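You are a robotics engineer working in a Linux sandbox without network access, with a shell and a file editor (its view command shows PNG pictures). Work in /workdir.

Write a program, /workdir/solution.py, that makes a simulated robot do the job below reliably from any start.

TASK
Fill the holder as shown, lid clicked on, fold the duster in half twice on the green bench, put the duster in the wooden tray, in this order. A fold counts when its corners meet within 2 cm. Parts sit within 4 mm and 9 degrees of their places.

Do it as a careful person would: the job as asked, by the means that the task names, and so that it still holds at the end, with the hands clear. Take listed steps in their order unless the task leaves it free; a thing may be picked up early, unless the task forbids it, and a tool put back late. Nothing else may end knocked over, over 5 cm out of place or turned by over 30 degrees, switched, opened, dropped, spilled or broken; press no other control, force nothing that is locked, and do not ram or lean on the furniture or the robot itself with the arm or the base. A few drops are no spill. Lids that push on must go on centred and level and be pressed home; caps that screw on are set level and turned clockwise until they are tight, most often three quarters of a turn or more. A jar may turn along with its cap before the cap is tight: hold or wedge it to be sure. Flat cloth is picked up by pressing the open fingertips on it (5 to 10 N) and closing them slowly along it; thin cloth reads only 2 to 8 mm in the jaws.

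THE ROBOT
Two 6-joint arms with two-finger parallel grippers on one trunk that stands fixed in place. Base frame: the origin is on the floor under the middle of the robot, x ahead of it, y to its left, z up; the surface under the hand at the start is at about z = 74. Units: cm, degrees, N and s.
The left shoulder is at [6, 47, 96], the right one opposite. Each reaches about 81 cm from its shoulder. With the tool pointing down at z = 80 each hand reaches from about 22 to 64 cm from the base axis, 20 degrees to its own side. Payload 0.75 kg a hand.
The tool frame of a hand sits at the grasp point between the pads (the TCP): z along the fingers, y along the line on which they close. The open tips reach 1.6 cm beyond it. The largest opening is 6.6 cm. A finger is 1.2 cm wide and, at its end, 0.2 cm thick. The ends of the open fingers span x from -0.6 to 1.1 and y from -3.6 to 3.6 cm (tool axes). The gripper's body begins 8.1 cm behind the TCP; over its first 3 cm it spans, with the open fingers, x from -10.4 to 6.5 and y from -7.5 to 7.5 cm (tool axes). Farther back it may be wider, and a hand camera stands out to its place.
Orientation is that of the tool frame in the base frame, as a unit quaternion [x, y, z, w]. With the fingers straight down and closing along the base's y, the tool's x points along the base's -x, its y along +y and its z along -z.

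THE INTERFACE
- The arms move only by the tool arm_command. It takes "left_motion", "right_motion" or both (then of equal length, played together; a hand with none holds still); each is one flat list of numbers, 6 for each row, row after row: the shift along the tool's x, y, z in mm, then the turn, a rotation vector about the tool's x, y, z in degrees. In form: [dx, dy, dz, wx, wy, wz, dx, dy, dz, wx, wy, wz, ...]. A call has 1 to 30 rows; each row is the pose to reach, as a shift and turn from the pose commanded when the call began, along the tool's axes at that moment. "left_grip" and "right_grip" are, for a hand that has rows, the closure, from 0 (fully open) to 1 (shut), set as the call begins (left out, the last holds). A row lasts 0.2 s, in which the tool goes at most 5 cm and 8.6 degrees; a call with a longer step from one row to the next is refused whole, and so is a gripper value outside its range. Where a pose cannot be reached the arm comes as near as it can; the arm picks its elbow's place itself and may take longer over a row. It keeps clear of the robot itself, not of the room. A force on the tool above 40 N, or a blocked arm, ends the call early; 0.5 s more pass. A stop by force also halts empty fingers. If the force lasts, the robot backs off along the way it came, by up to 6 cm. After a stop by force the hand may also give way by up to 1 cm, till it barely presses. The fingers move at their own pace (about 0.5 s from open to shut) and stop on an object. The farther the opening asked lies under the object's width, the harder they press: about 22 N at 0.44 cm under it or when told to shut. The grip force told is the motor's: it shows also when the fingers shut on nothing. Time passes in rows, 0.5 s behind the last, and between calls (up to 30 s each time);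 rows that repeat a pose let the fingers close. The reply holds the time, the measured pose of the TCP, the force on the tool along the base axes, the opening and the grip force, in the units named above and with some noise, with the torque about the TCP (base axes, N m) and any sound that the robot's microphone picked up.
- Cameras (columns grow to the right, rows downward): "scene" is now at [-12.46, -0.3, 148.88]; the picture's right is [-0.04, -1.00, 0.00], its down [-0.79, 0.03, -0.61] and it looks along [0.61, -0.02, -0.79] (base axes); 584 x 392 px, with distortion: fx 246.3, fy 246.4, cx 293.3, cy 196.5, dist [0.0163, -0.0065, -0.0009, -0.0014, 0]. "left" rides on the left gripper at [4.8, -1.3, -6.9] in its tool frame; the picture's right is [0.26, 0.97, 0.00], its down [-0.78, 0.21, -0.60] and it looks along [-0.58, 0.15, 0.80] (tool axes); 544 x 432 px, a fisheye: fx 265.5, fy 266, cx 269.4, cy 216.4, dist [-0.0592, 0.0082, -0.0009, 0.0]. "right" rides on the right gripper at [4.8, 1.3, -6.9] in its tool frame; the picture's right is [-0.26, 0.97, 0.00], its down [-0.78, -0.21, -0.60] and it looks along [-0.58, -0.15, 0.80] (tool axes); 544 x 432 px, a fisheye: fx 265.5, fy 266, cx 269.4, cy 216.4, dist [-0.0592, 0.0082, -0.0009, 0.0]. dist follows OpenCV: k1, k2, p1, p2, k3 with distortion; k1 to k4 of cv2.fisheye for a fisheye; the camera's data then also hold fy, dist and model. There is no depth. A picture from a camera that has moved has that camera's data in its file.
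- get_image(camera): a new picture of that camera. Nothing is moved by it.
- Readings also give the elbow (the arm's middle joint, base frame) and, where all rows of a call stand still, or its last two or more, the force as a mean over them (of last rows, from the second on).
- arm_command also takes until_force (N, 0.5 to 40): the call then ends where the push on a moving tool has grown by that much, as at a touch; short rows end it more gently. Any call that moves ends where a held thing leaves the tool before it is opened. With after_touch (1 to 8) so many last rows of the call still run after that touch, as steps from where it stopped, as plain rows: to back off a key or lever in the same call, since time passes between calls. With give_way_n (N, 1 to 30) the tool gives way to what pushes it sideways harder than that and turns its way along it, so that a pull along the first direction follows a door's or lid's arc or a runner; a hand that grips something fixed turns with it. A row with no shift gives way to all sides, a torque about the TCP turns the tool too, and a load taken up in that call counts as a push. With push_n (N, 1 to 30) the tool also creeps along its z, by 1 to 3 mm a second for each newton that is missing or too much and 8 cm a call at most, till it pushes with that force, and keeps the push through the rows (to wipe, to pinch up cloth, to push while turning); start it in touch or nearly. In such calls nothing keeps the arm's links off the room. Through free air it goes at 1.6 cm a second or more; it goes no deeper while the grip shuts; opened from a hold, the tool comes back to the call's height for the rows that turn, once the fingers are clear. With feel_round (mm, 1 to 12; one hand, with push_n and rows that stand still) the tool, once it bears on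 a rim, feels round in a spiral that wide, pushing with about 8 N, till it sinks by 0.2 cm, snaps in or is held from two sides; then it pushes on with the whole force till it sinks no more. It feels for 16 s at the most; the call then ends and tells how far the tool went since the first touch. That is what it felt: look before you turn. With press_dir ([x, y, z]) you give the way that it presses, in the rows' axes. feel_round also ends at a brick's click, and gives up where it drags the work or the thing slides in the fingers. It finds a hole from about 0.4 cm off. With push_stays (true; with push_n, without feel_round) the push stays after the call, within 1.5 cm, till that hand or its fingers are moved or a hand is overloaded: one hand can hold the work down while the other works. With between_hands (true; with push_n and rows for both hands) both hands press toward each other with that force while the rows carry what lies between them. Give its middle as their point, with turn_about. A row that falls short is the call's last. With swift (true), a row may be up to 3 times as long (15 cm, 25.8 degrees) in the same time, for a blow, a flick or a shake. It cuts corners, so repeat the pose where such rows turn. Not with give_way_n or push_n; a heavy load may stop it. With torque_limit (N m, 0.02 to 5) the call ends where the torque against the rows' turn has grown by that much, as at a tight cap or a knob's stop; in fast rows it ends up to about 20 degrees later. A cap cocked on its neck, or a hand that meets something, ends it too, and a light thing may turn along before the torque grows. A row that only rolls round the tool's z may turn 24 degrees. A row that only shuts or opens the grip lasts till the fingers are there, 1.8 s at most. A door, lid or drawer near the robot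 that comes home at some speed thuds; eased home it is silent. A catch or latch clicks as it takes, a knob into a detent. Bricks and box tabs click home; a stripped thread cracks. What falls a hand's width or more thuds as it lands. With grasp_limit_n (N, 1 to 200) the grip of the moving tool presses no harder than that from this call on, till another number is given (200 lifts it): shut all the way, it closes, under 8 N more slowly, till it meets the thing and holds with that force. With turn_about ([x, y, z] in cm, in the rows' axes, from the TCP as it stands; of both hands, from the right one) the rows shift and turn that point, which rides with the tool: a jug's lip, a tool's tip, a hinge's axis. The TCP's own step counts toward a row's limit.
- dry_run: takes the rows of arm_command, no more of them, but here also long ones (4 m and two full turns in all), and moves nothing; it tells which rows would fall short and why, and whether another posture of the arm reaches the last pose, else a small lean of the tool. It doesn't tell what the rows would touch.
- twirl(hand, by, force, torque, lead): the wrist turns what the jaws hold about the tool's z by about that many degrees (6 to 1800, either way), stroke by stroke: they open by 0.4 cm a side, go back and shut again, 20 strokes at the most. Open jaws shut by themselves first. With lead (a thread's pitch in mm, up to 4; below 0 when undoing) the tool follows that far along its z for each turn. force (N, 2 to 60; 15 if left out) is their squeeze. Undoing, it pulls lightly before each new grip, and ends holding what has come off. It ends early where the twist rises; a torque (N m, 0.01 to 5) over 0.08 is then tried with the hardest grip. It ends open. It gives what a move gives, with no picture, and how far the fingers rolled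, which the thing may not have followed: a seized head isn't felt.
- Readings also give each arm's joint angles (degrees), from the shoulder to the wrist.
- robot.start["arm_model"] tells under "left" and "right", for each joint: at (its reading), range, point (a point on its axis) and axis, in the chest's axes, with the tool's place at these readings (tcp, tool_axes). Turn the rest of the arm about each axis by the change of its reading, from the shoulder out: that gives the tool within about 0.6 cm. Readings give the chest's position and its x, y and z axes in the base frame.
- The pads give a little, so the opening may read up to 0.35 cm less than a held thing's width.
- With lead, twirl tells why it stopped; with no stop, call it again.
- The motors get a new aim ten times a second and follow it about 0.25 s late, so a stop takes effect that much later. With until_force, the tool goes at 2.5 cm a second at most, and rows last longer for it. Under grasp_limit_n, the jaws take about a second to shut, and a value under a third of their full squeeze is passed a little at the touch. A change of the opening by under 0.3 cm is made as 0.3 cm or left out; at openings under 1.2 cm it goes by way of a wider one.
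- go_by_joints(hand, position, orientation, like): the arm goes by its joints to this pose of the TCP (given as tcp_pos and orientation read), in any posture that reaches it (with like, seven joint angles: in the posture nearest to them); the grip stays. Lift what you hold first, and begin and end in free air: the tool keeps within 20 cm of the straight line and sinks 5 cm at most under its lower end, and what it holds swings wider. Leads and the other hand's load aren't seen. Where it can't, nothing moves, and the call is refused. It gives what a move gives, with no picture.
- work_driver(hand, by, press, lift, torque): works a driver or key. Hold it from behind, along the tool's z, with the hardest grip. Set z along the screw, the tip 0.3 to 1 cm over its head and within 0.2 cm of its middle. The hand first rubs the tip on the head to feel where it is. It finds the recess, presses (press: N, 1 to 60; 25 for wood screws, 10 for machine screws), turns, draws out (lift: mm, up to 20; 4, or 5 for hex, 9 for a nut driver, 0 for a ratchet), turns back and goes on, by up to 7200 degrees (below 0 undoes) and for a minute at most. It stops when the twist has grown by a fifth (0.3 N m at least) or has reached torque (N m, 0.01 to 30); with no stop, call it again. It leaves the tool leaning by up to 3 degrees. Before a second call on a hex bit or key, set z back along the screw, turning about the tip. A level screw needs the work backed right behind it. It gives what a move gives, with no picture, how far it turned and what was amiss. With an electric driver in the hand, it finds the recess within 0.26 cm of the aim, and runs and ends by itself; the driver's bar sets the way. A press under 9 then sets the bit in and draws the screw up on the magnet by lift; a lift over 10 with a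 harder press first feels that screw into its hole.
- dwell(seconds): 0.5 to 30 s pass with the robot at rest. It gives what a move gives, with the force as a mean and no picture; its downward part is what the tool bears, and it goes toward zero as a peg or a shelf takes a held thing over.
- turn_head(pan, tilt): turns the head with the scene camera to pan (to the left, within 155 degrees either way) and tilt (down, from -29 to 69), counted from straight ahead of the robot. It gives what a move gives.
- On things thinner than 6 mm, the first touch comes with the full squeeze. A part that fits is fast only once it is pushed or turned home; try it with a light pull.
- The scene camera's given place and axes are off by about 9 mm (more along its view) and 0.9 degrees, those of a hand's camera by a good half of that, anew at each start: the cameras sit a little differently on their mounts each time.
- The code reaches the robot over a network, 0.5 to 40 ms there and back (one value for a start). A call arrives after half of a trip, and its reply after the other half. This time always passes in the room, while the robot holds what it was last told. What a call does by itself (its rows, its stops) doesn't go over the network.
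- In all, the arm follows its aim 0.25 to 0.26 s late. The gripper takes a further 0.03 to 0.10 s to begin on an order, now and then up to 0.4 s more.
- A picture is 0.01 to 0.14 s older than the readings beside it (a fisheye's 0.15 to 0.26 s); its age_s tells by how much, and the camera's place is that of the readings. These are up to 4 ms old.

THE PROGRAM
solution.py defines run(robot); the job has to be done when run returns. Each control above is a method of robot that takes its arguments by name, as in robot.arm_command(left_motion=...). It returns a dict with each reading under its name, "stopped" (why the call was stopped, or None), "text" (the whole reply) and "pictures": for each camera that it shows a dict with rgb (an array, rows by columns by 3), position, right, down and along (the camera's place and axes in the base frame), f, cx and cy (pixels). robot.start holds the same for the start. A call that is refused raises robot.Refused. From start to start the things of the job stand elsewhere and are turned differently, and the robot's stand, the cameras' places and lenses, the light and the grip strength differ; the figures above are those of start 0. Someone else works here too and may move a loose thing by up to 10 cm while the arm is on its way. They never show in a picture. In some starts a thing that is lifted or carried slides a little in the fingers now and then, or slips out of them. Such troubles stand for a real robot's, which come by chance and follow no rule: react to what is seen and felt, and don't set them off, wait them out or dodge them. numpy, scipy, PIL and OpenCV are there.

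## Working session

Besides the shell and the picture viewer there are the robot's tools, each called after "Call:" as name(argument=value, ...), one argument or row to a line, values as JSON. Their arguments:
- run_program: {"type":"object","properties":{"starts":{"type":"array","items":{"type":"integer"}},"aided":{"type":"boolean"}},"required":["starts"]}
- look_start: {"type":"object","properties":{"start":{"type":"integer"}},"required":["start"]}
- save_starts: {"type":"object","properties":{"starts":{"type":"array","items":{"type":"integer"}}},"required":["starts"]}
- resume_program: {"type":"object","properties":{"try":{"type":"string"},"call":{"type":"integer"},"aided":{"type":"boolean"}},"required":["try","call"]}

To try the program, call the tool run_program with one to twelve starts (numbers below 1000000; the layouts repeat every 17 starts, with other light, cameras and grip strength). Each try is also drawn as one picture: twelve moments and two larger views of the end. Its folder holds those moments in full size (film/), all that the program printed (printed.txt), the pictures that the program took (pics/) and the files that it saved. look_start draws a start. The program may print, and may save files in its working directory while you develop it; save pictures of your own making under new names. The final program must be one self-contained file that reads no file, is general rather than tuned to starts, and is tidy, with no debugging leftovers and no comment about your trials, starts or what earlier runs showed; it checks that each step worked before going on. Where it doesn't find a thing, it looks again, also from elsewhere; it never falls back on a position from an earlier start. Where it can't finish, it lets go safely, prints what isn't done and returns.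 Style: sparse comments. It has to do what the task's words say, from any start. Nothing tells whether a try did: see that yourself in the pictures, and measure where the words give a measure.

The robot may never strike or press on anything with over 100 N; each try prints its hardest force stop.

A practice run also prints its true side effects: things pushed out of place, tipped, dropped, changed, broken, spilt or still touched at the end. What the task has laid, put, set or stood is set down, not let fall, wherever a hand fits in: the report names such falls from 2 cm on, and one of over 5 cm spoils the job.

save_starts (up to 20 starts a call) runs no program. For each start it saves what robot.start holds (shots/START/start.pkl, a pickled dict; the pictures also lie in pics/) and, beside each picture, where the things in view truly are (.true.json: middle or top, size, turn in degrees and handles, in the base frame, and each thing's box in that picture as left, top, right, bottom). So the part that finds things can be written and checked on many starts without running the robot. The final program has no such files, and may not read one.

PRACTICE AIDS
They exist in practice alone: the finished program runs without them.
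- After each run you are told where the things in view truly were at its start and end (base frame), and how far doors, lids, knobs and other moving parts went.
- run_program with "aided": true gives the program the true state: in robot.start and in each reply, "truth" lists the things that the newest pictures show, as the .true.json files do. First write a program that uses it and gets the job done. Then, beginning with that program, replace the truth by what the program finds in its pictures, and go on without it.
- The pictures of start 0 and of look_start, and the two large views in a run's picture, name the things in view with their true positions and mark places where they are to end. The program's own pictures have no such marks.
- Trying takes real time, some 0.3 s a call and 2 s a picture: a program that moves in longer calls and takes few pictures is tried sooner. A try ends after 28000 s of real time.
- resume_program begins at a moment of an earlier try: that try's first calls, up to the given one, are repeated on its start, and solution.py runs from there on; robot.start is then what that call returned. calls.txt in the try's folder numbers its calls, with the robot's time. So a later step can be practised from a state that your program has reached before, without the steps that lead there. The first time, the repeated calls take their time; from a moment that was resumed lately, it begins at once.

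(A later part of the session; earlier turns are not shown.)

```bash
cd /workdir; cat src/fold.py
```

```text
PINCH = 4.5
INSET = 2.35
SKEW = 0.7
LOOKOUT = Pose(-10.5 * UP)
SLANTS = (0, -6, 5, 10, -10, 18, -18, 25, -25, 32, -32, 38, -38, 44, -44)
NEAREST = 21.5
SCOOP, BITE, LOW = 4.5, 2.2, 0.15
TILT = 28
HIGH = 7
V = dict(far=2.35, lean=15, past=0.9, ls=0.15, rs=0.3, heel=0.44, hb=0.1, wide=5.5, t1=30)


def crease_between(left, right):
    """The frame of a fold line: midway between the spots, its y toward the left hand's."""
    return standing(*(left + right)[:2] / 2, heading(left - right) - 90)


def pinch_spots(edges, first=3.0, second=3.0):
    a, b = (edge.mean(0) for edge in edges)
    return np.array([a + first * unit(b - a), b + second * unit(a - b)])


def extents(corners):
    """The outline's length ahead and across."""
    sides = np.linalg.norm(corners - np.roll(corners, 1, 0), axis=1)
    return sides[::2].mean(), sides[1::2].mean()


class Folder:
    """Folds by pinching the fold line at both ends, lifting till the halves hang together and laying them down."""

    def __init__(self, cell):
        self.cell, self.rig = cell, cell.rig
        self.left, self.right = self.arms = cell.rig.arms
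        self.hand, self.fist = hand_points(PINCH), hand_points(0.5)
        self.side = self.brink = self.view = self.outline = None
        self.overreaches = 0

    # ------------------------------------------------------------ planning

    def is_free(self, frame, xs, ys):
        """Whether this rectangle lies on the bench, clear of what stands there."""
        spots = frame(lattice(xs, ys, [0.0], 1.0))
        bench = sample(self.view.likeness("green yellow straw"), self.view.project(spots))
        near = spots[:, 0] < spots[:, 0].min() + 4
        return (bench[near] > 0.3).mean() > 0.97 and self.cell.clearance([Pose(1.5 * UP)], spots) > 0.8

    def workable(self, arm, tools, frames, *without):
        """Those of the tool poses, given in the frames, that the arm can keep through all of them."""
        body = self.hand[self.hand[:, 2] < -6]
        for tool in tools:
            poses = [frames[0] @ tool @ LOOKOUT] + [frame @ tool for frame in frames]
            hands = [self.hand] * 2 + [self.fist] * (len(poses) - 3) + [self.hand]
            if min(pose(body)[:, 2].min() for pose in poses) > BENCH + 1.3 and arm.spans(poses) and arm.keeps_to(poses) and \
                    all(self.cell.clearance([pose], hand, *without) > 1.3 for pose, hand in zip(poses, hands)):
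                yield tool

    def has_gap(self):
        """Whether the duster can hang between the robot and the bench."""
        return self.brink - 1.5 > NEAREST

    def stations(self, crease, landing):
        """The frames that the fold line passes from the bench up and round, and those on its way down."""
        drop = self.side / 2 - 2
        # The hem is drawn over the bench's edge, or else swept along the bench, so that all layers lie flat.
        x, z = (self.brink - 2.5, drop - 5) if self.has_gap() else (NEAREST, drop + 0.8)
        start, end = np.array([x - landing.p[0], 0, z]), np.array([drop - 2, 0, 4.0])
        down = [landing @ Pose(start + (end - start) * (t, 0, t ** 1.8)) for t in np.linspace(0, 1, 5)]
        over = down[0].at_height(BENCH + drop + 2.8)
        top = crease.shifted(4 * unit((over.p - crease.p) * (1, 1, 0))).at_height(over.p[2])
        return [crease, crease.shifted(6 * UP)] + [top.toward(over, share) for share in np.linspace(0, 1, 5)], down

    def plan_hands(self, spots, frames, layered=False):
        """Tool poses at two spots that keep the hands within reach and clear of each other through the frames."""
        axes = [[downward(side * yaw, lean) for lean in SLANTS for side in (1, -1)] for yaw in (-90, 90)]
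        if layered:
            axes[0] = [downward(-90, lean) for lean in (V['lean'], 20, 25)]
        options = [self.workable(arm, [fingertips(spot, R) for R in choices], frames)
                   for arm, spot, choices in zip(self.arms, frames[0].inverse()(spots), axes)]
        firsts = [next(choices, None) for choices in options]
        if not all(firsts):
            return None
        options = [[first, *itertools.islice(choices, 8)] for first, choices in zip(firsts, options)]
        for ranks in sorted(itertools.product(*(range(len(choices)) for choices in options)), key=lambda r: (layered * r[0], sum(r))):
            pair = [choices[rank] for choices, rank in zip(options, ranks)]
            clouds = [[(tool @ back)(self.hand) for tool in pair] for back in (Pose(), LOOKOUT)]
            if all(cKDTree(a).query(b, distance_upper_bound=3.0)[0].min() > 1.9 for a, b in clouds):
                return {arm: frames[0] @ tool for arm, tool in zip(self.arms, pair)}

    def plan_fold(self, spots, landing, layered=False):
        return self.plan_hands(spots, sum(self.stations(crease_between(*spots), landing), []), layered)

    def plan_second(self, near, far):
        """The landing and the hands for a strip with these long edges."""
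        spots, quarter = pinch_spots([near, far], 1.2, INSET), self.side / 4
        if self.plan_hands(spots, [crease_between(*spots)], True):
            for landing in (standing(x, y) for x in max(29.8, self.brink + 1.9) + np.arange(0, 6, 1.5) for y in (-8, -10.5, -5, -13, -2)):
                if self.is_free(landing, (-1, 2 * quarter + 1), (-quarter - 1, quarter + 1)):
                    hands = self.plan_fold(spots, landing, True)
                    if hands and self.plan_tow(landing @ Pose((quarter + 0.3) * AHEAD), quarter, [TILT]):
                        return landing, hands

    def landings(self):
        """Places for the first fold that leave the second one within reach."""
        half = self.side / 2
        places = sorted(itertools.product(np.arange(28.6, 38, 0.75), np.arange(-11.5, 2, 0.75)), key=lambda p: np.hypot(p[0] - 30.9, p[1] + 5.5))
        for spare, landing in itertools.product((1.0, 0.5, 0.0), [standing(*place) for place in places]):
            # The strip never lands quite where it is meant to.
            slips = spare * np.array([[1, 1, 0], [-0.5, 0, 0]])
            if self.is_free(landing, (-0.8 - spare, half + 1), np.array([-1, 1]) * (half - 0.5 + spare)) and \
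                    all(self.plan_second(*(landing([[dx, half, 0], [dx, -half, 0]]) + slip for dx in (0.5, half))) for slip in slips):
                yield landing

    def shifts(self, corners):
        """The moves by which the duster could be drawn over the bench, the shortest first."""
        if not self.overreaches:
            yield 0 * AHEAD
        for shift in (turn([0, 0, way]) @ AHEAD * far for far in (3, 6, 9, 12) for way in (180, 155, 205, 135, 225, 90, -90, 0)):
            moved = corners + shift
            border = np.linspace(moved, np.roll(moved, 1, 0), 20).reshape(-1, 3)
            if self.cell.clearance([Pose(3 * UP)], border) > 0.5 and self.is_free(standing(*moved[:2].mean(0)[:2]), (1, 3), (-5, 5)):
                yield shift

    def plan_first(self, corners):
        """How far the duster must be drawn in first, the landing and the hands."""
        landings = list(itertools.islice(self.landings(), 2))
        for shift, landing in itertools.product(self.shifts(corners), landings):
            hands = self.plan_fold(pinch_spots([corners[[0, 3]], corners[[1, 2]]]) + shift, landing)
            if hands:
                return shift, landing, hands
        raise Trouble("the duster lies where the hands can't fold it")

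    def tow_paths(self, packet, spot):
        """Ways into the tray for a packet that is drawn by this spot and follows like a trailer."""
        tray, t = self.cell.tray, np.linspace(0, 1, 25)[:, None]
        axle = Pose(-0.16 * (self.side / 2) ** 2 / spot[0] * AHEAD)
        start = packet @ axle
        goals = [tray.pose @ standing(0, 0, yaw, 0) @ standing(V['past'], -1.0, 5, 0) @ axle for yaw in range(0, 360, 90)]
        course = tray.pose.p - packet.p if np.linalg.norm(tray.pose.p - packet.p) > 12 else start.R[:, 0]
        for goal in sorted(goals, key=lambda goal: -goal.R[:, 0] @ course)[:2]:
            bend = min(8.0, 0.3 * np.linalg.norm(goal.p - start.p))
            knots = np.array([start.p, start.p + bend * start.R[:, 0], goal.p - bend * goal.R[:, 0], goal.p])
            curve = np.hstack([(1 - t) ** 3, 3 * t * (1 - t) ** 2, 3 * t * t * (1 - t), t ** 3]) @ knots
            ways = np.hstack([(1 - t) ** 2, 2 * t * (1 - t), t * t]) @ np.diff(knots, axis=0)
            frames = [standing(*p[:2], heading(way)) @ axle.inverse() @ Pose(spot) for p, way in zip(curve, ways)]
            outside = np.minimum.accumulate([tray.depth_outside(tray.pose.inverse()(frame.p + 1.5 * UP)) for frame in frames])
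            rises = np.minimum(np.interp(outside, [1, 8], [HIGH, 1.2]), np.interp(np.linalg.norm(curve - goal.p, axis=1), [0, 7], [1.5, HIGH]))
            yield [frame.shifted(rise * UP) for frame, rise in zip(frames, rises)]

    def plan_tow(self, packet, front, tilts=(TILT, 20)):
        """The tool's poses to look from, to grip the last fold line at and to draw the packet into the tray."""
        tray, spot = self.cell.tray, np.array([front - BITE, -0.3, 0])
        for tilt, path, lean in itertools.product(tilts, self.tow_paths(packet, spot), (0, 10, 18, 25, 31, 36)):
            tipped = packet @ Pose(spot, turn([0, tilt, 0]))
            wide = tipped.shifted(LOW * UP + SCOOP / 2 * tipped.R[:, 0] * (1, 1, -1))
            # The hand leans to reach the packet and rights itself on the way.
            righted = [frame @ Pose(R=turn([min(1, i / 8) * min(0, 14 - lean), 0, 0])) for i, frame in enumerate(path)]
            frames = [packet @ Pose(spot), wide.shifted(3 * UP), wide, tipped] + righted
            for tool in self.workable(self.right, [fingertips(0, downward(90, lean))], frames, tray):
                poses = [frame @ tool for frame in frames]
                points = tray.pose.inverse()(np.concatenate([pose(hand_points(2.4)) for pose in poses]))
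                if (np.abs(np.abs(points[points[:, 2] < tray.height + 0.6, :2]).max(1) - tray.half[0] + 0.35) > 1.0).all():
                    return poses[0] @ LOOKOUT, poses[3], poses[4:]

    # ------------------------------------------------------------ seeing

    def survey(self, pan=0):
        self.rig.call("turn_head", pan=pan, tilt=52)
        self.view = self.cell.look()
        self.brink = self.brink or bench_edge(self.view)
        self.cell.review_tray(self.view)
        self.outline = Outline(self.view, self.cell.clutter())
        SNAP(self, "outline area %.0f ext %.1f %.1f" % (self.outline.area, *extents(self.outline.corners)), ())
        return self.outline

    def check_unmoved(self):
        if not Outline(self.cell.look(), self.cell.clutter()).lies_within(self.outline):
            raise Setback("the duster no longer lies where it lay")

    def find_rim(self, view, edge, inward, depth, length):
        """The frame on an edge midway between the borders on both sides, which lie length apart at that depth."""
        outline, across = Outline(view, self.cell.clutter(), self.outline, brink=self.brink), np.cross(UP, inward)
        ends = [outline.crossing(edge.mean(0) + depth * inward, way) for way in (across, -across)]
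        middles = [end - way * length / 2 for end, way in zip(ends, (across, -across)) if end is not None]
        excess = (middles[0] - middles[1]) @ across if len(middles) == 2 else 0
        if abs(excess) > 1.5:
            middles, excess = [min(middles, key=lambda middle: abs((middle - edge.mean(0)) @ across))], 0
        rim = outline.crossing(np.mean(middles, 0), -inward, 2.5) if middles else None
        if rim is None or np.linalg.norm(rim - edge.mean(0)) > 3.5:
            raise Setback("the duster's edge is not where it should be")
        # The known length tells how far the camera really is from the bench.
        rim = view.pose.p + (rim - view.pose.p) * length / (length + excess)
        print("  rim", rim, "ends", len(middles), excess)
        return standing(*rim[:2], heading(inward), rim[2])

    def aim_at_layers(self, view, rim, tool, reach):
        """The tool with its heel on the lower layer, which juts out, and its toe on the upper one."""
        lower, upper = layer_edges(view, rim, (-PINCH / 2, PINCH / 2), reach)
        print("  band", lower, upper - lower)
        for less in (0, 3, 6, 9, 12):
            R = turn(less * rim.R[:, 1]) @ tool.R
            depths = np.maximum(upper - V['heel'] - V['hb'], lower + 0.3)
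            R = turn([0, 0, np.clip(np.degrees((depths[0] - depths[1]) / PINCH), -4, 4)]) @ R
            aim = Pose(rim(depths.mean() * AHEAD) - R @ HEEL, R)
            # The robot keeps off its own body by what its motors read.
            if off_trunk(self.left.forward(self.left.joint_path([aim])[0])(self.hand)) > 1.0:
                print("  less", less) if less else None
                return aim
        raise Setback("the duster lies too near to the robot")

    def is_lifted(self, rim):
        """Whether the left hand's camera sees the bare bench under that part of the edge."""
        view = self.cell.look(self.left)
        tones = sample(view.tones, view.project(rim(lattice((0.4, 0.9), (-0.6, 0.6), [0.1], 0.15))))
        print("  lifted", (tones @ YELLOWNESS > 0.15).mean(), np.median(tones, 0))
        return (tones @ YELLOWNESS > 0.15).mean() < 0.7

    # ------------------------------------------------------------ handling

    def bear(self, arm, tool, force=7.0):
        """Sets both fingertips on the cloth evenly and presses with the shoulder and elbow, which keeps them level."""
        rig = self.rig
        rig.go(arm, tool.shifted(1.2 * UP), within=0.2)
        if arm.pose.gap(tool)[0] > 2.5:
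            raise Setback(f"the {arm.side} hand can't get to the duster")
        goal, trim, extra = tool.shifted(0.2 * UP), np.zeros(6), 1.0
        for attempt in range(7):
            q = arm.joint_path([goal])[0]
            pose, axes, points = arm.chain(q)
            lever = -np.cross(axes, pose.p - points)[:, 2]
            slack = DEAD_BAND * np.clip(lever / 8, -1, 1)
            lifted = arm.joint_path([goal.shifted(0.3 * UP)], q)[0] - slack
            load = extra * (lever * force / STIFFNESS + slack)
            rig.aim(arm, [lifted + trim] * (2 if attempt else 0) + [q + share * load + trim for share in (0.5, 0.8, 1, 1, 1)])
            tilt = np.degrees(np.arcsin(arm.pose.R[2, 1]))
            if 0.6 * force < arm.force[2] < 1.6 * force and abs(tilt) < 0.22:
                break
            goal = goal.at_height(arm.pose.p[2])
            extra += 0.2 * (int(arm.force[2] < 0.6 * force) - int(arm.force[2] > 1.6 * force))
            gain = np.cross(axes, tool.R[:, 1])[:, 2] * (0, 0, 0, 1, 1, 0)
            trim -= 0.8 * tilt * gain / (gain @ gain)
        print('   bear', attempt, arm.pose.p - tool.p, 'tilt', tilt, 'F', arm.force)

    def bear_on_layers(self, tool, short):
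        """Bears on both layers with the left hand, its heel that far short of the upper one's edge."""
        arm = self.left
        for attempt in range(4):
            self.bear(arm, tool)
            heel = standing(*arm.pose(HEEL)[:2], heading(-arm.pose.R[:, 0]), arm.pose(HEEL)[2] - 0.1)
            lower, upper = np.array(layer_edges(self.cell.look(arm), heel @ Pose(-AHEAD), (-2, 2), 2.0)) - 1
            miss = upper.mean() - short
            print("  heel", lower, upper, heel.p[2] - BENCH)
            if attempt == 3 or abs(miss) < 0.26 or abs(miss) > 0.8 or lower.max() - miss > -0.3:
                return tool
            tool = tool.shifted(miss * heel.R[:, 0])

    def hover(self, tools):
        """Brings the hands over the duster, the right one from its own side."""
        self.rig.grip(self.arms, PINCH)
        self.cell.travel(self.left, tools[self.left], floor=84)
        self.cell.travel(self.right, tools[self.right].shifted(-10 * LEFT), floor=84)
        self.rig.go(self.right, tools[self.right])

    def withdraw(self):
        for arm in self.arms:
            for shift in (8 * UP, 5 * UP + 3 * unit(arm.shoulder - arm.pose.p)):
                if arm.pose.p[2] < BENCH + 9:
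                    with suppress(NoWay):
                        self.rig.go(arm, arm.pose.shifted(shift), step=1.5)
        with suppress(NoWay):
            self.rig.together({arm: [arm.pose.shifted(2 * UP + 7 * unit(arm.shoulder * LEFT))] for arm in self.arms})
        self.cell.park(*self.arms)

    def draw(self, corners, shift):
        """Slides the duster by pressing both hands on it behind its near edge."""
        inward, across = unit(corners[3] - corners[0]), unit(corners[0] - corners[1])
        shift = shift + unit(shift)
        for depth in (5, 7, 9, 11):
            spots = corners[:2].mean(0) + depth * inward + np.outer((10, -10), across)
            frame = crease_between(*spots)
            hands = self.plan_hands(spots, [frame, frame.shifted(shift), frame.shifted(shift + 10 * UP), frame.shifted(8 * UP)])
            if hands:
                self.hover({arm: tool.shifted(8 * UP) for arm, tool in hands.items()})
                self.rig.together({arm: [tool.shifted(1.5 * UP)] for arm, tool in hands.items()})
                self.check_unmoved()
                for arm, tool in hands.items():
                    self.bear(arm, tool, 5.0)
                self.rig.together({arm: [arm.pose.shifted(shift * share - 0.4 * UP) for share in (0.1, 1)] for arm in self.arms},
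                                  step=0.7, pressing=True)
                return
        raise Trouble("the duster can't be drawn within reach")

    def trailing(self, arm, frame, tool, tilt):
        """The tool in that frame, its fingers trailing by as much of tilt as the arm allows."""
        for angle in np.linspace(tilt, 0, 11):
            pose = frame @ Pose(R=turn([0, angle, 0])) @ tool
            if not angle or arm.spans([pose]) and arm.posture(pose) is not None and self.cell.clearance([pose], self.hand) > 1.3:
                return pose

    def carry(self, hands, frames, tilts=None):
        tilts = np.zeros((len(frames), 2)) if tilts is None else tilts
        goals = {arm: [self.trailing(arm, frame, hands[arm], tilt) for frame, tilt in zip(frames, column)]
                 for arm, column in zip(self.arms, np.transpose(tilts))}
        reply = self.rig.together(goals)
        return not reply["stopped"] and all(arm.pose.gap(goals[arm][-1])[0] < 2 and arm.width > 0.08 for arm in self.arms)

    def pinch(self, edges, hands, layered):
        """Pinches the fold line at both ends and lifts it a little; gives its frame and the tools in that frame."""
        rig = self.rig
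        self.hover({arm: tool @ LOOKOUT for arm, tool in hands.items()})
        inward = unit(edges[1].mean(0) - edges[0].mean(0))
        views = [self.cell.look(arm) for arm in self.arms]
        rims = [self.find_rim(*row, self.side + SKEW * layered)
                for row in zip(views, edges, (inward, -inward), (2.0, 6.5) if layered else (2.5, 2.5))]
        tools = {arm: fingertips(rim(INSET * AHEAD), hands[arm].R) for arm, rim in zip(self.arms, rims)}
        if layered:
            rims[0] = rims[0] @ Pose(V['ls'] * LEFT)
            tools[self.left] = self.aim_at_layers(views[0], rims[0], hands[self.left], 4.0)
            tools[self.right] = fingertips(rims[1]((V['far'], -V['rs'], 0)), hands[self.right].R)
            rig.grip(self.left, V['wide'])
            rig.go(self.left, tools[self.left].shifted(8 * UP))
        rig.together({arm: [tool @ Pose(-2.5 * UP)] for arm, tool in tools.items()})
        self.check_unmoved()
        if layered:
            tools[self.left] = self.aim_at_layers(self.cell.look(self.left), rims[0], hands[self.left], 3.0)
        failed = self.arms
        for attempt in range(3):
            for arm in failed:
                if layered and arm is self.left:
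                    tools[arm] = self.bear_on_layers(tools[arm], V['heel'] - 0.08 * attempt)
                else:
                    tools[arm] = tools[arm].shifted(rims[self.arms.index(arm)].R[:, 0] * (0, -0.3, 0.7)[attempt])
                    self.bear(arm, tools[arm], 7 + attempt)
            rig.grip(failed, 0, grasp_limit_n=30)
            SNAP(self, "pinched", ("left", "right") if layered else ())
            crease = crease_between(*(tool(FINGERTIP) for tool in tools.values()))
            hands = {arm: crease.inverse() @ tool for arm, tool in tools.items()}
            failed = [arm for arm in self.arms if arm.width < 0.08]
            if not failed:
                self.carry(hands, [crease.shifted(3 * UP)])
                failed = [arm for arm in self.arms if not 0.08 < arm.width < 0.6 or layered and arm is self.left and not self.is_lifted(rims[0])]
            if not failed:
                return crease, hands
            print("  AGAIN", [arm.side for arm in failed], self.left.width, self.right.width)
            # Opening the fingers on the bench spreads the ridge out again.
            rig.together({arm: [tool.shifted(-0.3 * UP)] for arm, tool in tools.items()}, step=0.8, pressing=True)
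            for arm in self.arms if attempt == 2 else failed:
                rig.grip(arm, V['wide'] if layered and arm is self.left else PINCH)
        raise Setback("the duster is not in both hands")

    def fold(self, edges, landing, hands, layered):
        crease, hands = self.pinch(edges, hands, layered)
        up, down = self.stations(crease, landing)
        tilts = np.outer([0.3, 0.7, 1, 1, 1], (V['t1'], V['t1']))
        if layered:
            # Trailing fingers bend the layers less, so that the upper ones don't run long.
            tilts = np.outer([0.3, 0.7, 1, 1, 1], (25, 15)) if self.has_gap() else np.linspace((45, 45), (25, 15), len(down))
        try:
            held = self.carry(hands, up[1:])
            SNAP(self, "hanging", ())
            # The pauses let the hem stop swinging.
            for frame, tilt in zip(down, tilts):
                held &= self.carry(hands, [frame], [tilt])
        finally:
            if max(arm.pose.p[2] for arm in self.arms) > BENCH + 9:
                self.carry(hands, down[-1:])
            self.rig.grip(self.arms, 3.3)
        self.carry(hands, [down[-1] @ Pose((1, 0, 4))])
        if not held:
            raise Setback("the duster has slipped from a hand")

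    def fold_first(self, corners):
        shift, landing, hands = self.plan_first(corners)
        print("plan", shift, landing.p, DESC(hands))
        if shift.any():
            self.draw(corners, shift)
        else:
            self.fold([corners[[0, 3]], corners[[1, 2]]], landing, hands, False)

    def fold_second(self, corners):
        for shift in self.shifts(corners):
            plan = self.plan_second(corners[:2] + shift, corners[2:] + shift)
            if plan:
                print("plan", shift, plan[0].p, DESC(plan[1]))
                return self.draw(corners, shift) if shift.any() else self.fold([corners[:2], corners[2:]], *plan, True)
        raise Trouble("the folded duster lies where the hands can't fold it again")

    def scoop(self, tool):
        """Slides one finger in under the fold while the other comes straight down, so that no layer is dragged."""
        rig, arm = self.rig, self.right
        across = tool.R[:, 1] * (1, 1, -1) * -np.sign(tool.R[2, 1])
        grips = {width: tool.shifted(LOW * UP + width / 2 * across) for width in np.linspace(SCOOP, 1.4, 5)}
        rig.go(arm, grips[SCOOP].shifted(3 * UP))
        self.check_unmoved()
        rig.go(arm, grips.pop(SCOOP), step=1.0, within=0.15)
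        for width, grip in grips.items():
            rig.go(arm, grip, right_grip=1 - width / OPEN)
        rig.grip(arm, 0, grasp_limit_n=30)

    def tow(self, packet):
        """Grips the packet by its last fold line, which is ahead in its frame, and draws it into the tray."""
        cell, rig, arm = self.cell, self.rig, self.right
        plan = self.plan_tow(packet, self.side / 4)
        if not plan:
            raise Trouble("the folded duster lies where the hand can't draw it into the tray")
        rig.grip(arm, SCOOP)
        cell.travel(arm, plan[0], floor=82)
        rim = Outline(cell.look(arm), cell.clutter(), self.outline, packet.p[2] + 1.0).crossing(packet.at_height(BENCH)(4.5 * AHEAD), packet.R[:, 0])
        if rim is None:
            raise Setback("the duster's fold line is not to be seen")
        lookout, grip, path = self.plan_tow(packet, packet.inverse()(rim)[0]) or plan
        print("tow", packet.p, packet.inverse()(rim)[0], DESC({arm: lookout}), np.degrees(np.arcsin(grip.R[2, 1])))
        cell.travel(arm, lookout, floor=82)
        self.scoop(grip)
        SNAP(self, "gripped", ("right",))
        try:
            if arm.width < 0.08 or rig.go(arm, *path, step=2.0)["stopped"]:
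                raise Setback("the folded duster is not in the hand")
            SNAP(self, "towed", ("right",))
        finally:
            rig.grip(arm, 2.4)

    # ------------------------------------------------------------ the steps

    def count_folds(self, outline):
        """How often the duster is folded, going by its outline."""
        shares = np.array(extents(outline.corners)) / self.side
        for folds, shape in enumerate(((1, 1), (0.5, 1), (0.5, 0.5))):
            if np.abs(shares / shape - 1).max() < 0.2 and outline.area > 0.8 * np.prod(shares * self.side):
                return folds
        raise Trouble("the duster lies rumpled")

    def fold_twice(self):
        self.side = max(extents(self.survey().corners)) + 0.2
        for _ in range(10):
            folds = self.count_folds(self.outline)
            if folds == 2:
                return
            try:
                self.fold_second(self.outline.box()) if folds else self.fold_first(self.outline.corners)
                self.overreaches = 0
            except NoWay as setback:
                print("  SETBACK", setback)
                self.overreaches += 1
            except Setback as setback:
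                print("  SETBACK", setback)
            self.withdraw()
            self.survey()
        raise Trouble("the duster can't be picked up")

    def stow(self):
        tray, yaw = self.cell.tray, 0.0
        for _ in range(4):
            corners = self.outline.corners
            inside = np.abs(tray.pose.inverse()(corners)[:, :2]).max()
            print("inside", inside, turn([0, 0, -yaw])[:2] @ (corners.mean(0) - tray.pose.p), wrap(heading(corners[3] + corners[2] - corners[0] - corners[1]) - heading(tray.pose.R[:, 0]), 90))
            if inside < tray.half[0] - 0.3:
                return
            sides = corners[[3, 2]] - corners[[0, 1]]
            yaw += wrap(heading(sides.sum(0) + np.cross(corners[0] + corners[3] - corners[1] - corners[2], UP)) - yaw, 90)
            try:
                self.tow(standing(*corners.mean(0)[:2], yaw))
                yaw = heading(self.right.pose.R[:, 1] * -1)
            except Setback as setback:
                print("  SETBACK", setback)
            self.withdraw()
            self.survey(-25)
        raise Trouble("the duster does not lie inside the tray")
```

```bash
cd /workdir; cat src/cloth.py src/main.py src/dev.py src/t_fast.py src/t_all.py
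```

```text
# ---------------------------------------------------------------- the duster

FINGERTIP = np.array([0.3, 0.0, TIP])
HEEL = np.array([0.78, 0.0, TIP])
STIFFNESS = 700.0
YELLOWNESS = np.float32([-0.6, 1, 0])


class Outline:
    """The duster's border as one view shows it, taken as lying at the height z."""

    def __init__(self, view, others, known=None, z=BENCH + 0.15, brink=0.0):
        spacing = 0.125 if known else 0.25
        xs, ys = np.arange(12, 90, spacing), np.arange(-76, 42, spacing)
        grid = np.dstack([*np.meshgrid(xs, ys), np.full((len(ys), len(xs)), z)])
        pixels = view.project(grid)
        seen = sample(view.free & (1 - covered(view, others)), pixels, cv2.INTER_NEAREST) * (xs > brink)
        warm, yellow = (seen * sample(tone, pixels) for tone in (view.tones[..., 0], view.tones @ YELLOWNESS))
        if known:
            hull = cv2.convexHull(((known.points[:, :2] - (xs[0], ys[0])) / spacing).astype(np.int32))
            inside = cv2.fillConvexPoly(np.zeros_like(seen), hull, 1)
            sure = seen & cv2.erode(inside, np.ones((33, 33), np.uint8)) > 0
            # Glare bleaches the yellow, but the duster stays redder than the bench and less red than wood.
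            own = max(np.median(warm[sure]) if sure.any() else 0, 0.12)
            mask = (warm > 0.5 * own) & (warm < 1.25 * own) & (yellow + 0.6 * warm > -0.02) | (warm > 0.5 * own) & (yellow > 0.2)
            mask &= cv2.dilate(inside, np.ones((49, 49), np.uint8)) > 0
        else:
            sure = (yellow > 0.27) & (sample(view.likeness("yellow"), pixels) > 0.5)
            mask = (yellow > 0.15) | (yellow > 0.07) & (sample(view.likeness("sheen"), pixels) > 0.5)
        mask = cv2.morphologyEx(mask.astype(np.uint8), cv2.MORPH_OPEN, np.ones((5, 5) if known else (3, 3), np.uint8))
        count, labels = cv2.connectedComponents(mask)
        votes = np.bincount(labels[sure & (mask > 0)], minlength=count)
        if votes.max() * spacing ** 2 < 15:
            raise Setback("the duster is not to be seen")
        mask = (votes > (0.02 if known else 0.99) * votes.max())[labels].astype(np.uint8)
        contours = cv2.findContours(mask, cv2.RETR_EXTERNAL, cv2.CHAIN_APPROX_NONE)[0]
        columns, rows = np.vstack(contours)[:, 0].T
        self.points = grid[rows, columns] * (1, 1, 0) + BENCH * UP
        self.clear = cv2.erode(seen, np.ones((7, 7), np.uint8))[rows, columns] > 0
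        self.area = sum(cv2.contourArea(contour) for contour in contours) * spacing ** 2
        centre, _, angle = cv2.minAreaRect(self.points[:, :2].astype(np.float32))
        local = standing(*centre, wrap(angle, 90)).inverse()(self.points)
        # Near left, near right, far right, far left.
        self.corners = self.points[[np.argmax(local @ (x, y, 0)) for x, y in ((-1, 1), (-1, -1), (1, -1), (1, 1))]]

    def box(self):
        """The corners, squared up along the far edge; that is a fold line, and straight."""
        a, b = self.corners[2:]
        frame = standing(*(a + b)[:2] / 2, heading(b - a) - 90)
        xs, ys, _ = frame.inverse()(self.points).T
        near = (np.abs(xs) < 2) & (np.abs(ys) < 0.35 * np.linalg.norm(b - a))
        frame = frame @ Pose(R=turn([0, 0, -np.degrees(np.polyfit(ys[near], xs[near], 1)[0])]))
        xs, ys, _ = frame.inverse()(self.corners).T
        return frame(np.c_[(xs + xs[[1, 0, 3, 2]]) / 2, (ys + ys[::-1]) / 2, np.zeros(4)])

    def lies_within(self, other):
        """Whether all that shows of the duster lies inside the other outline."""
        hull = cv2.convexHull(other.points[:, :2].astype(np.float32))
        return np.mean([cv2.pointPolygonTest(hull, (x, y), True) < -1.0 for x, y, _ in self.points[::3]]) < 0.03

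    def crossing(self, origin, way, width=1.5):
        """Where a ray from a point inside leaves the border for good; None where that is hidden."""
        rays = self.points - origin
        along = rays @ way
        near = (np.abs(np.cross(rays, way)[:, 2]) < width) & (along > 0)
        if near.any():
            near &= self.clear & (along > along[near].max() - 1.5)
        return origin + way * np.median(along[near]) if near.sum() > 3 else None


def layer_edges(view, frame, places, reach=4.0):
    """How far along the frame's x the lower and the upper layer begin, at these places along its y."""
    step = 0.05
    xs, ys = np.arange(-1.5, 3.5, step), np.arange(-reach, reach + 0.01, 0.1)
    pixels = view.project(frame(np.dstack([*np.meshgrid(xs, ys), np.full((len(ys), len(xs)), 0.1)])))
    warm = sample(view.tones[..., 0], pixels)
    lower = xs[np.argmax((warm > 0.5 * np.median(warm[:, -20:])) & (xs >= xs[warm[:, xs < 0.5].argmin(1), None]), 1)]
    lower = np.polyval(np.polyfit(ys, lower, int(reach)), ys)
    # The upper layer's edge shows as a thin dark line.
    light = np.log(sample(view.lens["rgb"][..., :2].astype(np.float32).sum(2), pixels) + 20)
    dark = np.minimum(np.roll(light, 4, 1), np.roll(light, -4, 1)) - light
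    dark[(xs < lower[:, None] + 0.3) | (xs > xs[-5])] = 0
    lines = [x + slope * ys for x in xs[20:-15] for slope in np.arange(-0.14, 0.15, 0.02)]
    scores = [dark[np.arange(len(ys)), np.clip(np.searchsorted(xs, line), 0, len(xs) - 1)].mean() for line in lines]
    upper = lines[np.argmax(scores)] if max(scores) > 0.022 else lower
    return np.interp(places, ys, lower), np.interp(places, ys, upper)


def bench_edge(view):
    """How far ahead the bench begins."""
    xs, ys = np.arange(12, 45, 0.25), np.arange(-20, 16)
    green = sample(view.likeness("green yellow"), view.project(np.dstack([*np.meshgrid(xs, ys), np.full((len(ys), len(xs)), BENCH)])))
    return xs[np.argmax(np.cumsum((0.5 - green).mean(0)))]


def fingertips(spot, R):
    return Pose(spot - R @ FINGERTIP, R)


# ---------------------------------------------------------------- the job

# Where a hand looks from: x, y and z from the landmark, yaw and lean.
RIGHT_AT_TRAY = [(-4, 0, 26, 0, -10), (-4, 10, 22, -40, 0), (-4, -10, 22, 40, 0), (0, 4, 20, -90, 0), (-16, 0, 16, 0, 15), (-4, 18, 16, -80, 20)]
RIGHT_AT_HOLDER = [(-8, -24, 16, 80, 25), (-16, -20, 18, 50, 25)]
LEFT_AT_HOLDER = OVERVIEW + [(-2, -4, 17, 80, 0), (-4, 4, 17, -60, 0)]
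LEFT_AT_TRAY = [(-8, 30, 18, -80, 25)]


def prepare(cell):
    rig = cell.rig
    cell.take_stock()
    cell.calibrate(rig.right, (cell.tray, RIGHT_AT_TRAY), (cell.holder, RIGHT_AT_HOLDER))
    cell.park(rig.right)
    return cell.calibrate(rig.left, (cell.holder, LEFT_AT_HOLDER), (cell.tray, LEFT_AT_TRAY))[:len(LEFT_AT_HOLDER)]


def work(cell, steps):
    """Does the job and strikes each step off the list."""
    Filler(cell).fill(prepare(cell))
    steps.pop(0)
    cell.park(cell.rig.left)
    folder = Folder(cell)
    folder.fold_twice()
    steps.pop(0)
    folder.stow()
    steps.pop(0)


def give_up(cell):
    """Lowers what a hand still holds till it touches, lets go and draws the hands back."""
    rig = cell.rig
    for arm in rig.arms:
        with suppress(Trouble):
            if arm.squeeze > 5 and arm.width > 0.08:
                rig.go(arm, arm.pose.at_height(BENCH + TIP), step=0.5, until_force=6)
            rig.grip(arm, OPEN)
            cell.park(arm)


def run(robot):
    cell = Cell(robot)
    steps = ["filling the holder", "folding the duster", "putting the duster in the tray"]
    try:
        work(cell, steps)
    except (Trouble, ValueError) as trouble:
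        print(f"Not done: {', '.join(steps)} ({trouble}).")
        give_up(cell)


# ---- development only
import pickle, time
STATE = ''
np.set_printoptions(precision=2, suppress=True, linewidth=200)


class Spy:
    def __init__(self, robot):
        self._r = robot; self.start = robot.start; self.Refused = robot.Refused
        self.state = None; self.log = []; self.truth = {}; self.n = 0; self.note(robot.start)

    def note(self, r):
        for t in r.get("truth") or []:
            self.truth[t["name"] + ("_top" if "top" in t else "")] = t

    def __getattr__(self, name):
        def f(**kw):
            r = getattr(self._r, name)(**kw); self.n += 1
            self.note(r)
            self.log.append((name, kw, {k: v for k, v in r.items() if k != "text"}))
            extra = {k: v for k, v in r.items() if v is not None and not k.startswith(("stops so far", "stopped in", "left_", "right_", "chest", "head", "left j", "right j")) and k not in ("t", "text", "truth", "pictures", "taken")}
            if extra: print("   #%d" % self.n, str(extra).replace("the force on the tool changed by as much as was asked", "touch").split("; the commanded")[0].replace("{'stopped': ", ""), extra.get("heard", ""))
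            return r
        return f

    def save(self):
        pickle.dump(dict(start=self.start, log=self.log, state=self.state), open("log.pkl", "wb"))


import builtins
def print(*a, **k):
    with open("debug.txt", "a") as f: builtins.print(*[round(float(x), 2) if isinstance(x, (float, np.floating)) else x for x in a], file=f)
    if a and str(a[0]).startswith(("TROUBLE", "Not done", "Done")): builtins.print(*a)


NAMES = {'tin': 'polish tin', 'lid': 'red lid', 'bottle': 'lemon oil bottle', 'brush': 'round wax brush', 'pale stick': 'pale filler stick', 'dark stick': 'dark filler stick'}


def DEV(f, part):
    T = f.cell.robot.truth
    if NAMES[part.name] not in T or "green bench_top" not in T: return "#%d" % f.cell.robot.n
    t = T[NAMES[part.name]]; b = T["green bench_top"]["top"]
    x, y, _ = Holder.sockets.get(part.name, Holder.sockets["tin"])
    return "#%d true %s tilt %s" % (f.cell.robot.n, np.array(t["centre"]) - [b[0] - 10 + x, b[1] + 34 + y, 74 + part.height / 2], t.get("tilt"))


def dump_state(cell, name="state.pkl"):
    P = lambda p: None if p is None else (p.p, p.R)
    r = cell.rig.call("dwell", seconds=0.5)
    pickle.dump(dict(start=cell.robot.state["start"] if cell.robot.state else cell.robot.start, t=r["t"], key=r["left_tcp_pos"] + r["right_tcp_pos"], n=cell.robot.n, x=cell.survey.x,
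                     arms=[(a.offsets, P(a.eye), a.lag) for a in cell.rig.arms],
                     bodies=[P(b.pose) for b in (cell.holder, cell.tray, cell.leaflet, *cell.parts)]), open(name, "wb"))
    print("state", name, cell.robot.n)


def load_state(spy, S=None):
    import glob
    now = spy.start
    if S is None and STATE: S = pickle.load(open("/workdir/states/%s.pkl" % STATE, "rb"))
    if S is None:
        all = [pickle.load(open(f, "rb")) for f in glob.glob("/workdir/states/*.pkl")]
        S = min(all, key=lambda S: abs(S["t"] - now["t"]) + np.abs(np.array(S["key"]) - (now["left_tcp_pos"] + now["right_tcp_pos"])).sum())
    spy.start = S["start"]; spy.state = S
    cell = Cell(spy)
    cell.survey = Survey(cell.rig.arms); cell.survey.x = S["x"]
    for a, (o, e, lag) in zip(cell.rig.arms, S["arms"]):
        a.offsets, a.eye, a.lag = o, Pose(*e), lag
        a.read(now)
    for b, p in zip((cell.holder, cell.tray, cell.leaflet, *cell.parts), S["bodies"]):
        b.pose = p and Pose(*p)
    spy.start = now
    return cell


def SNAP(f, tag, cams):
    spy = f.cell.robot
    if "duster" not in spy.truth: return print(spy.n, tag, 'w', f.left.width, f.right.width)
    if not tag.startswith("outline"):
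        for c in cams or ("scene",): spy.get_image(camera=c)
    d = spy.truth["duster"]; C = np.array(d["own_corners"]); D = np.linalg.norm(C[:, None] - C, axis=2); Q = C - C[3]
    S = lambda v: ' '.join('%.1f' % a for a in v).replace('-0.0', '0').replace('0.0', '0')
    w = ('w', f.left.width, f.right.width) if tag[:3] in 'pin han gri' else ()
    if D.max() > 20:
        return print(spy.n, tag, 'c3', S(C[3][:2]), 'c0', S(Q[0, :2]), 'c1-2', S((C[1] - C[2])[:2]), 'c2', S(Q[2, :2]), *w)
    if tag != 'hanging': Q = Q @ turn([0, 0, 0 if C[3, 1] > -8 and tag[0] != '(' else heading(C.mean(0) - d['centre']) - 135])
    print(spy.n, tag, 'c3', S(C[3][:2]), 'x', S(Q[:3, 0]), 'y', S(Q[:3, 1]), *(('z', S(Q[:3, 2])) if np.abs(Q[:, 2]).max() > 0.45 else ()), 'ALL %.1f' % D.max(), *w)


def DESC(hands):
    return [(round(heading(-t.R[:, 0])), round(np.degrees(np.arcsin(-t.R[2, 0])))) for t in hands.values()]


def run(robot):
    import glob
    spy = Spy(robot); t0 = time.time()
    try:
        key = lambda s: np.r_[s["left_tcp_pos"], s["right_tcp_pos"], s["pictures"]["scene"]["position"], s["pictures"]["scene"]["f"]]
        all = {int(f.split('/')[-1][:-4]): pickle.load(open(f, "rb")) for f in glob.glob("/workdir/cal/*.pkl")}
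        n = min(all, key=lambda n: np.abs(key(all[n]["start"]) - key(robot.start)).sum())
        S = all[n]; S["bodies"][3:] = [None] * 6
        cell = load_state(spy, S)
        for arm in cell.rig.arms: arm.lag = np.zeros(6)
        for starts, v in VARIANTS:
            if n in starts: V.update(v); print("V", v)
        cell.park(*cell.rig.arms)
        f = Folder(cell)
        f.fold_twice()
        if V.get('stow', 1): f.stow()
    except Trouble as e:
        print("TROUBLE", e)
    finally:
        print('time', time.time() - t0)
        robot.turn_head(pan=150, tilt=-20)
        spy.save()


def run(robot):
    spy = Spy(robot); t0 = time.time()
    try:
        cell = Cell(spy)
        views = prepare(cell)
        try: Filler(cell).fill(views)
        except Trouble as e: print("TROUBLE", e)
        cell.park(cell.rig.left)
        dump_state(cell, 'filled.pkl'); print('time', time.time() - t0)
        f = Folder(cell)
        f.fold_twice()
        dump_state(cell, 'f2.pkl')
        f.stow()
    except Trouble as e:
        print("TROUBLE", e)
    finally:
        print('time', time.time() - t0)
        spy.save()
```

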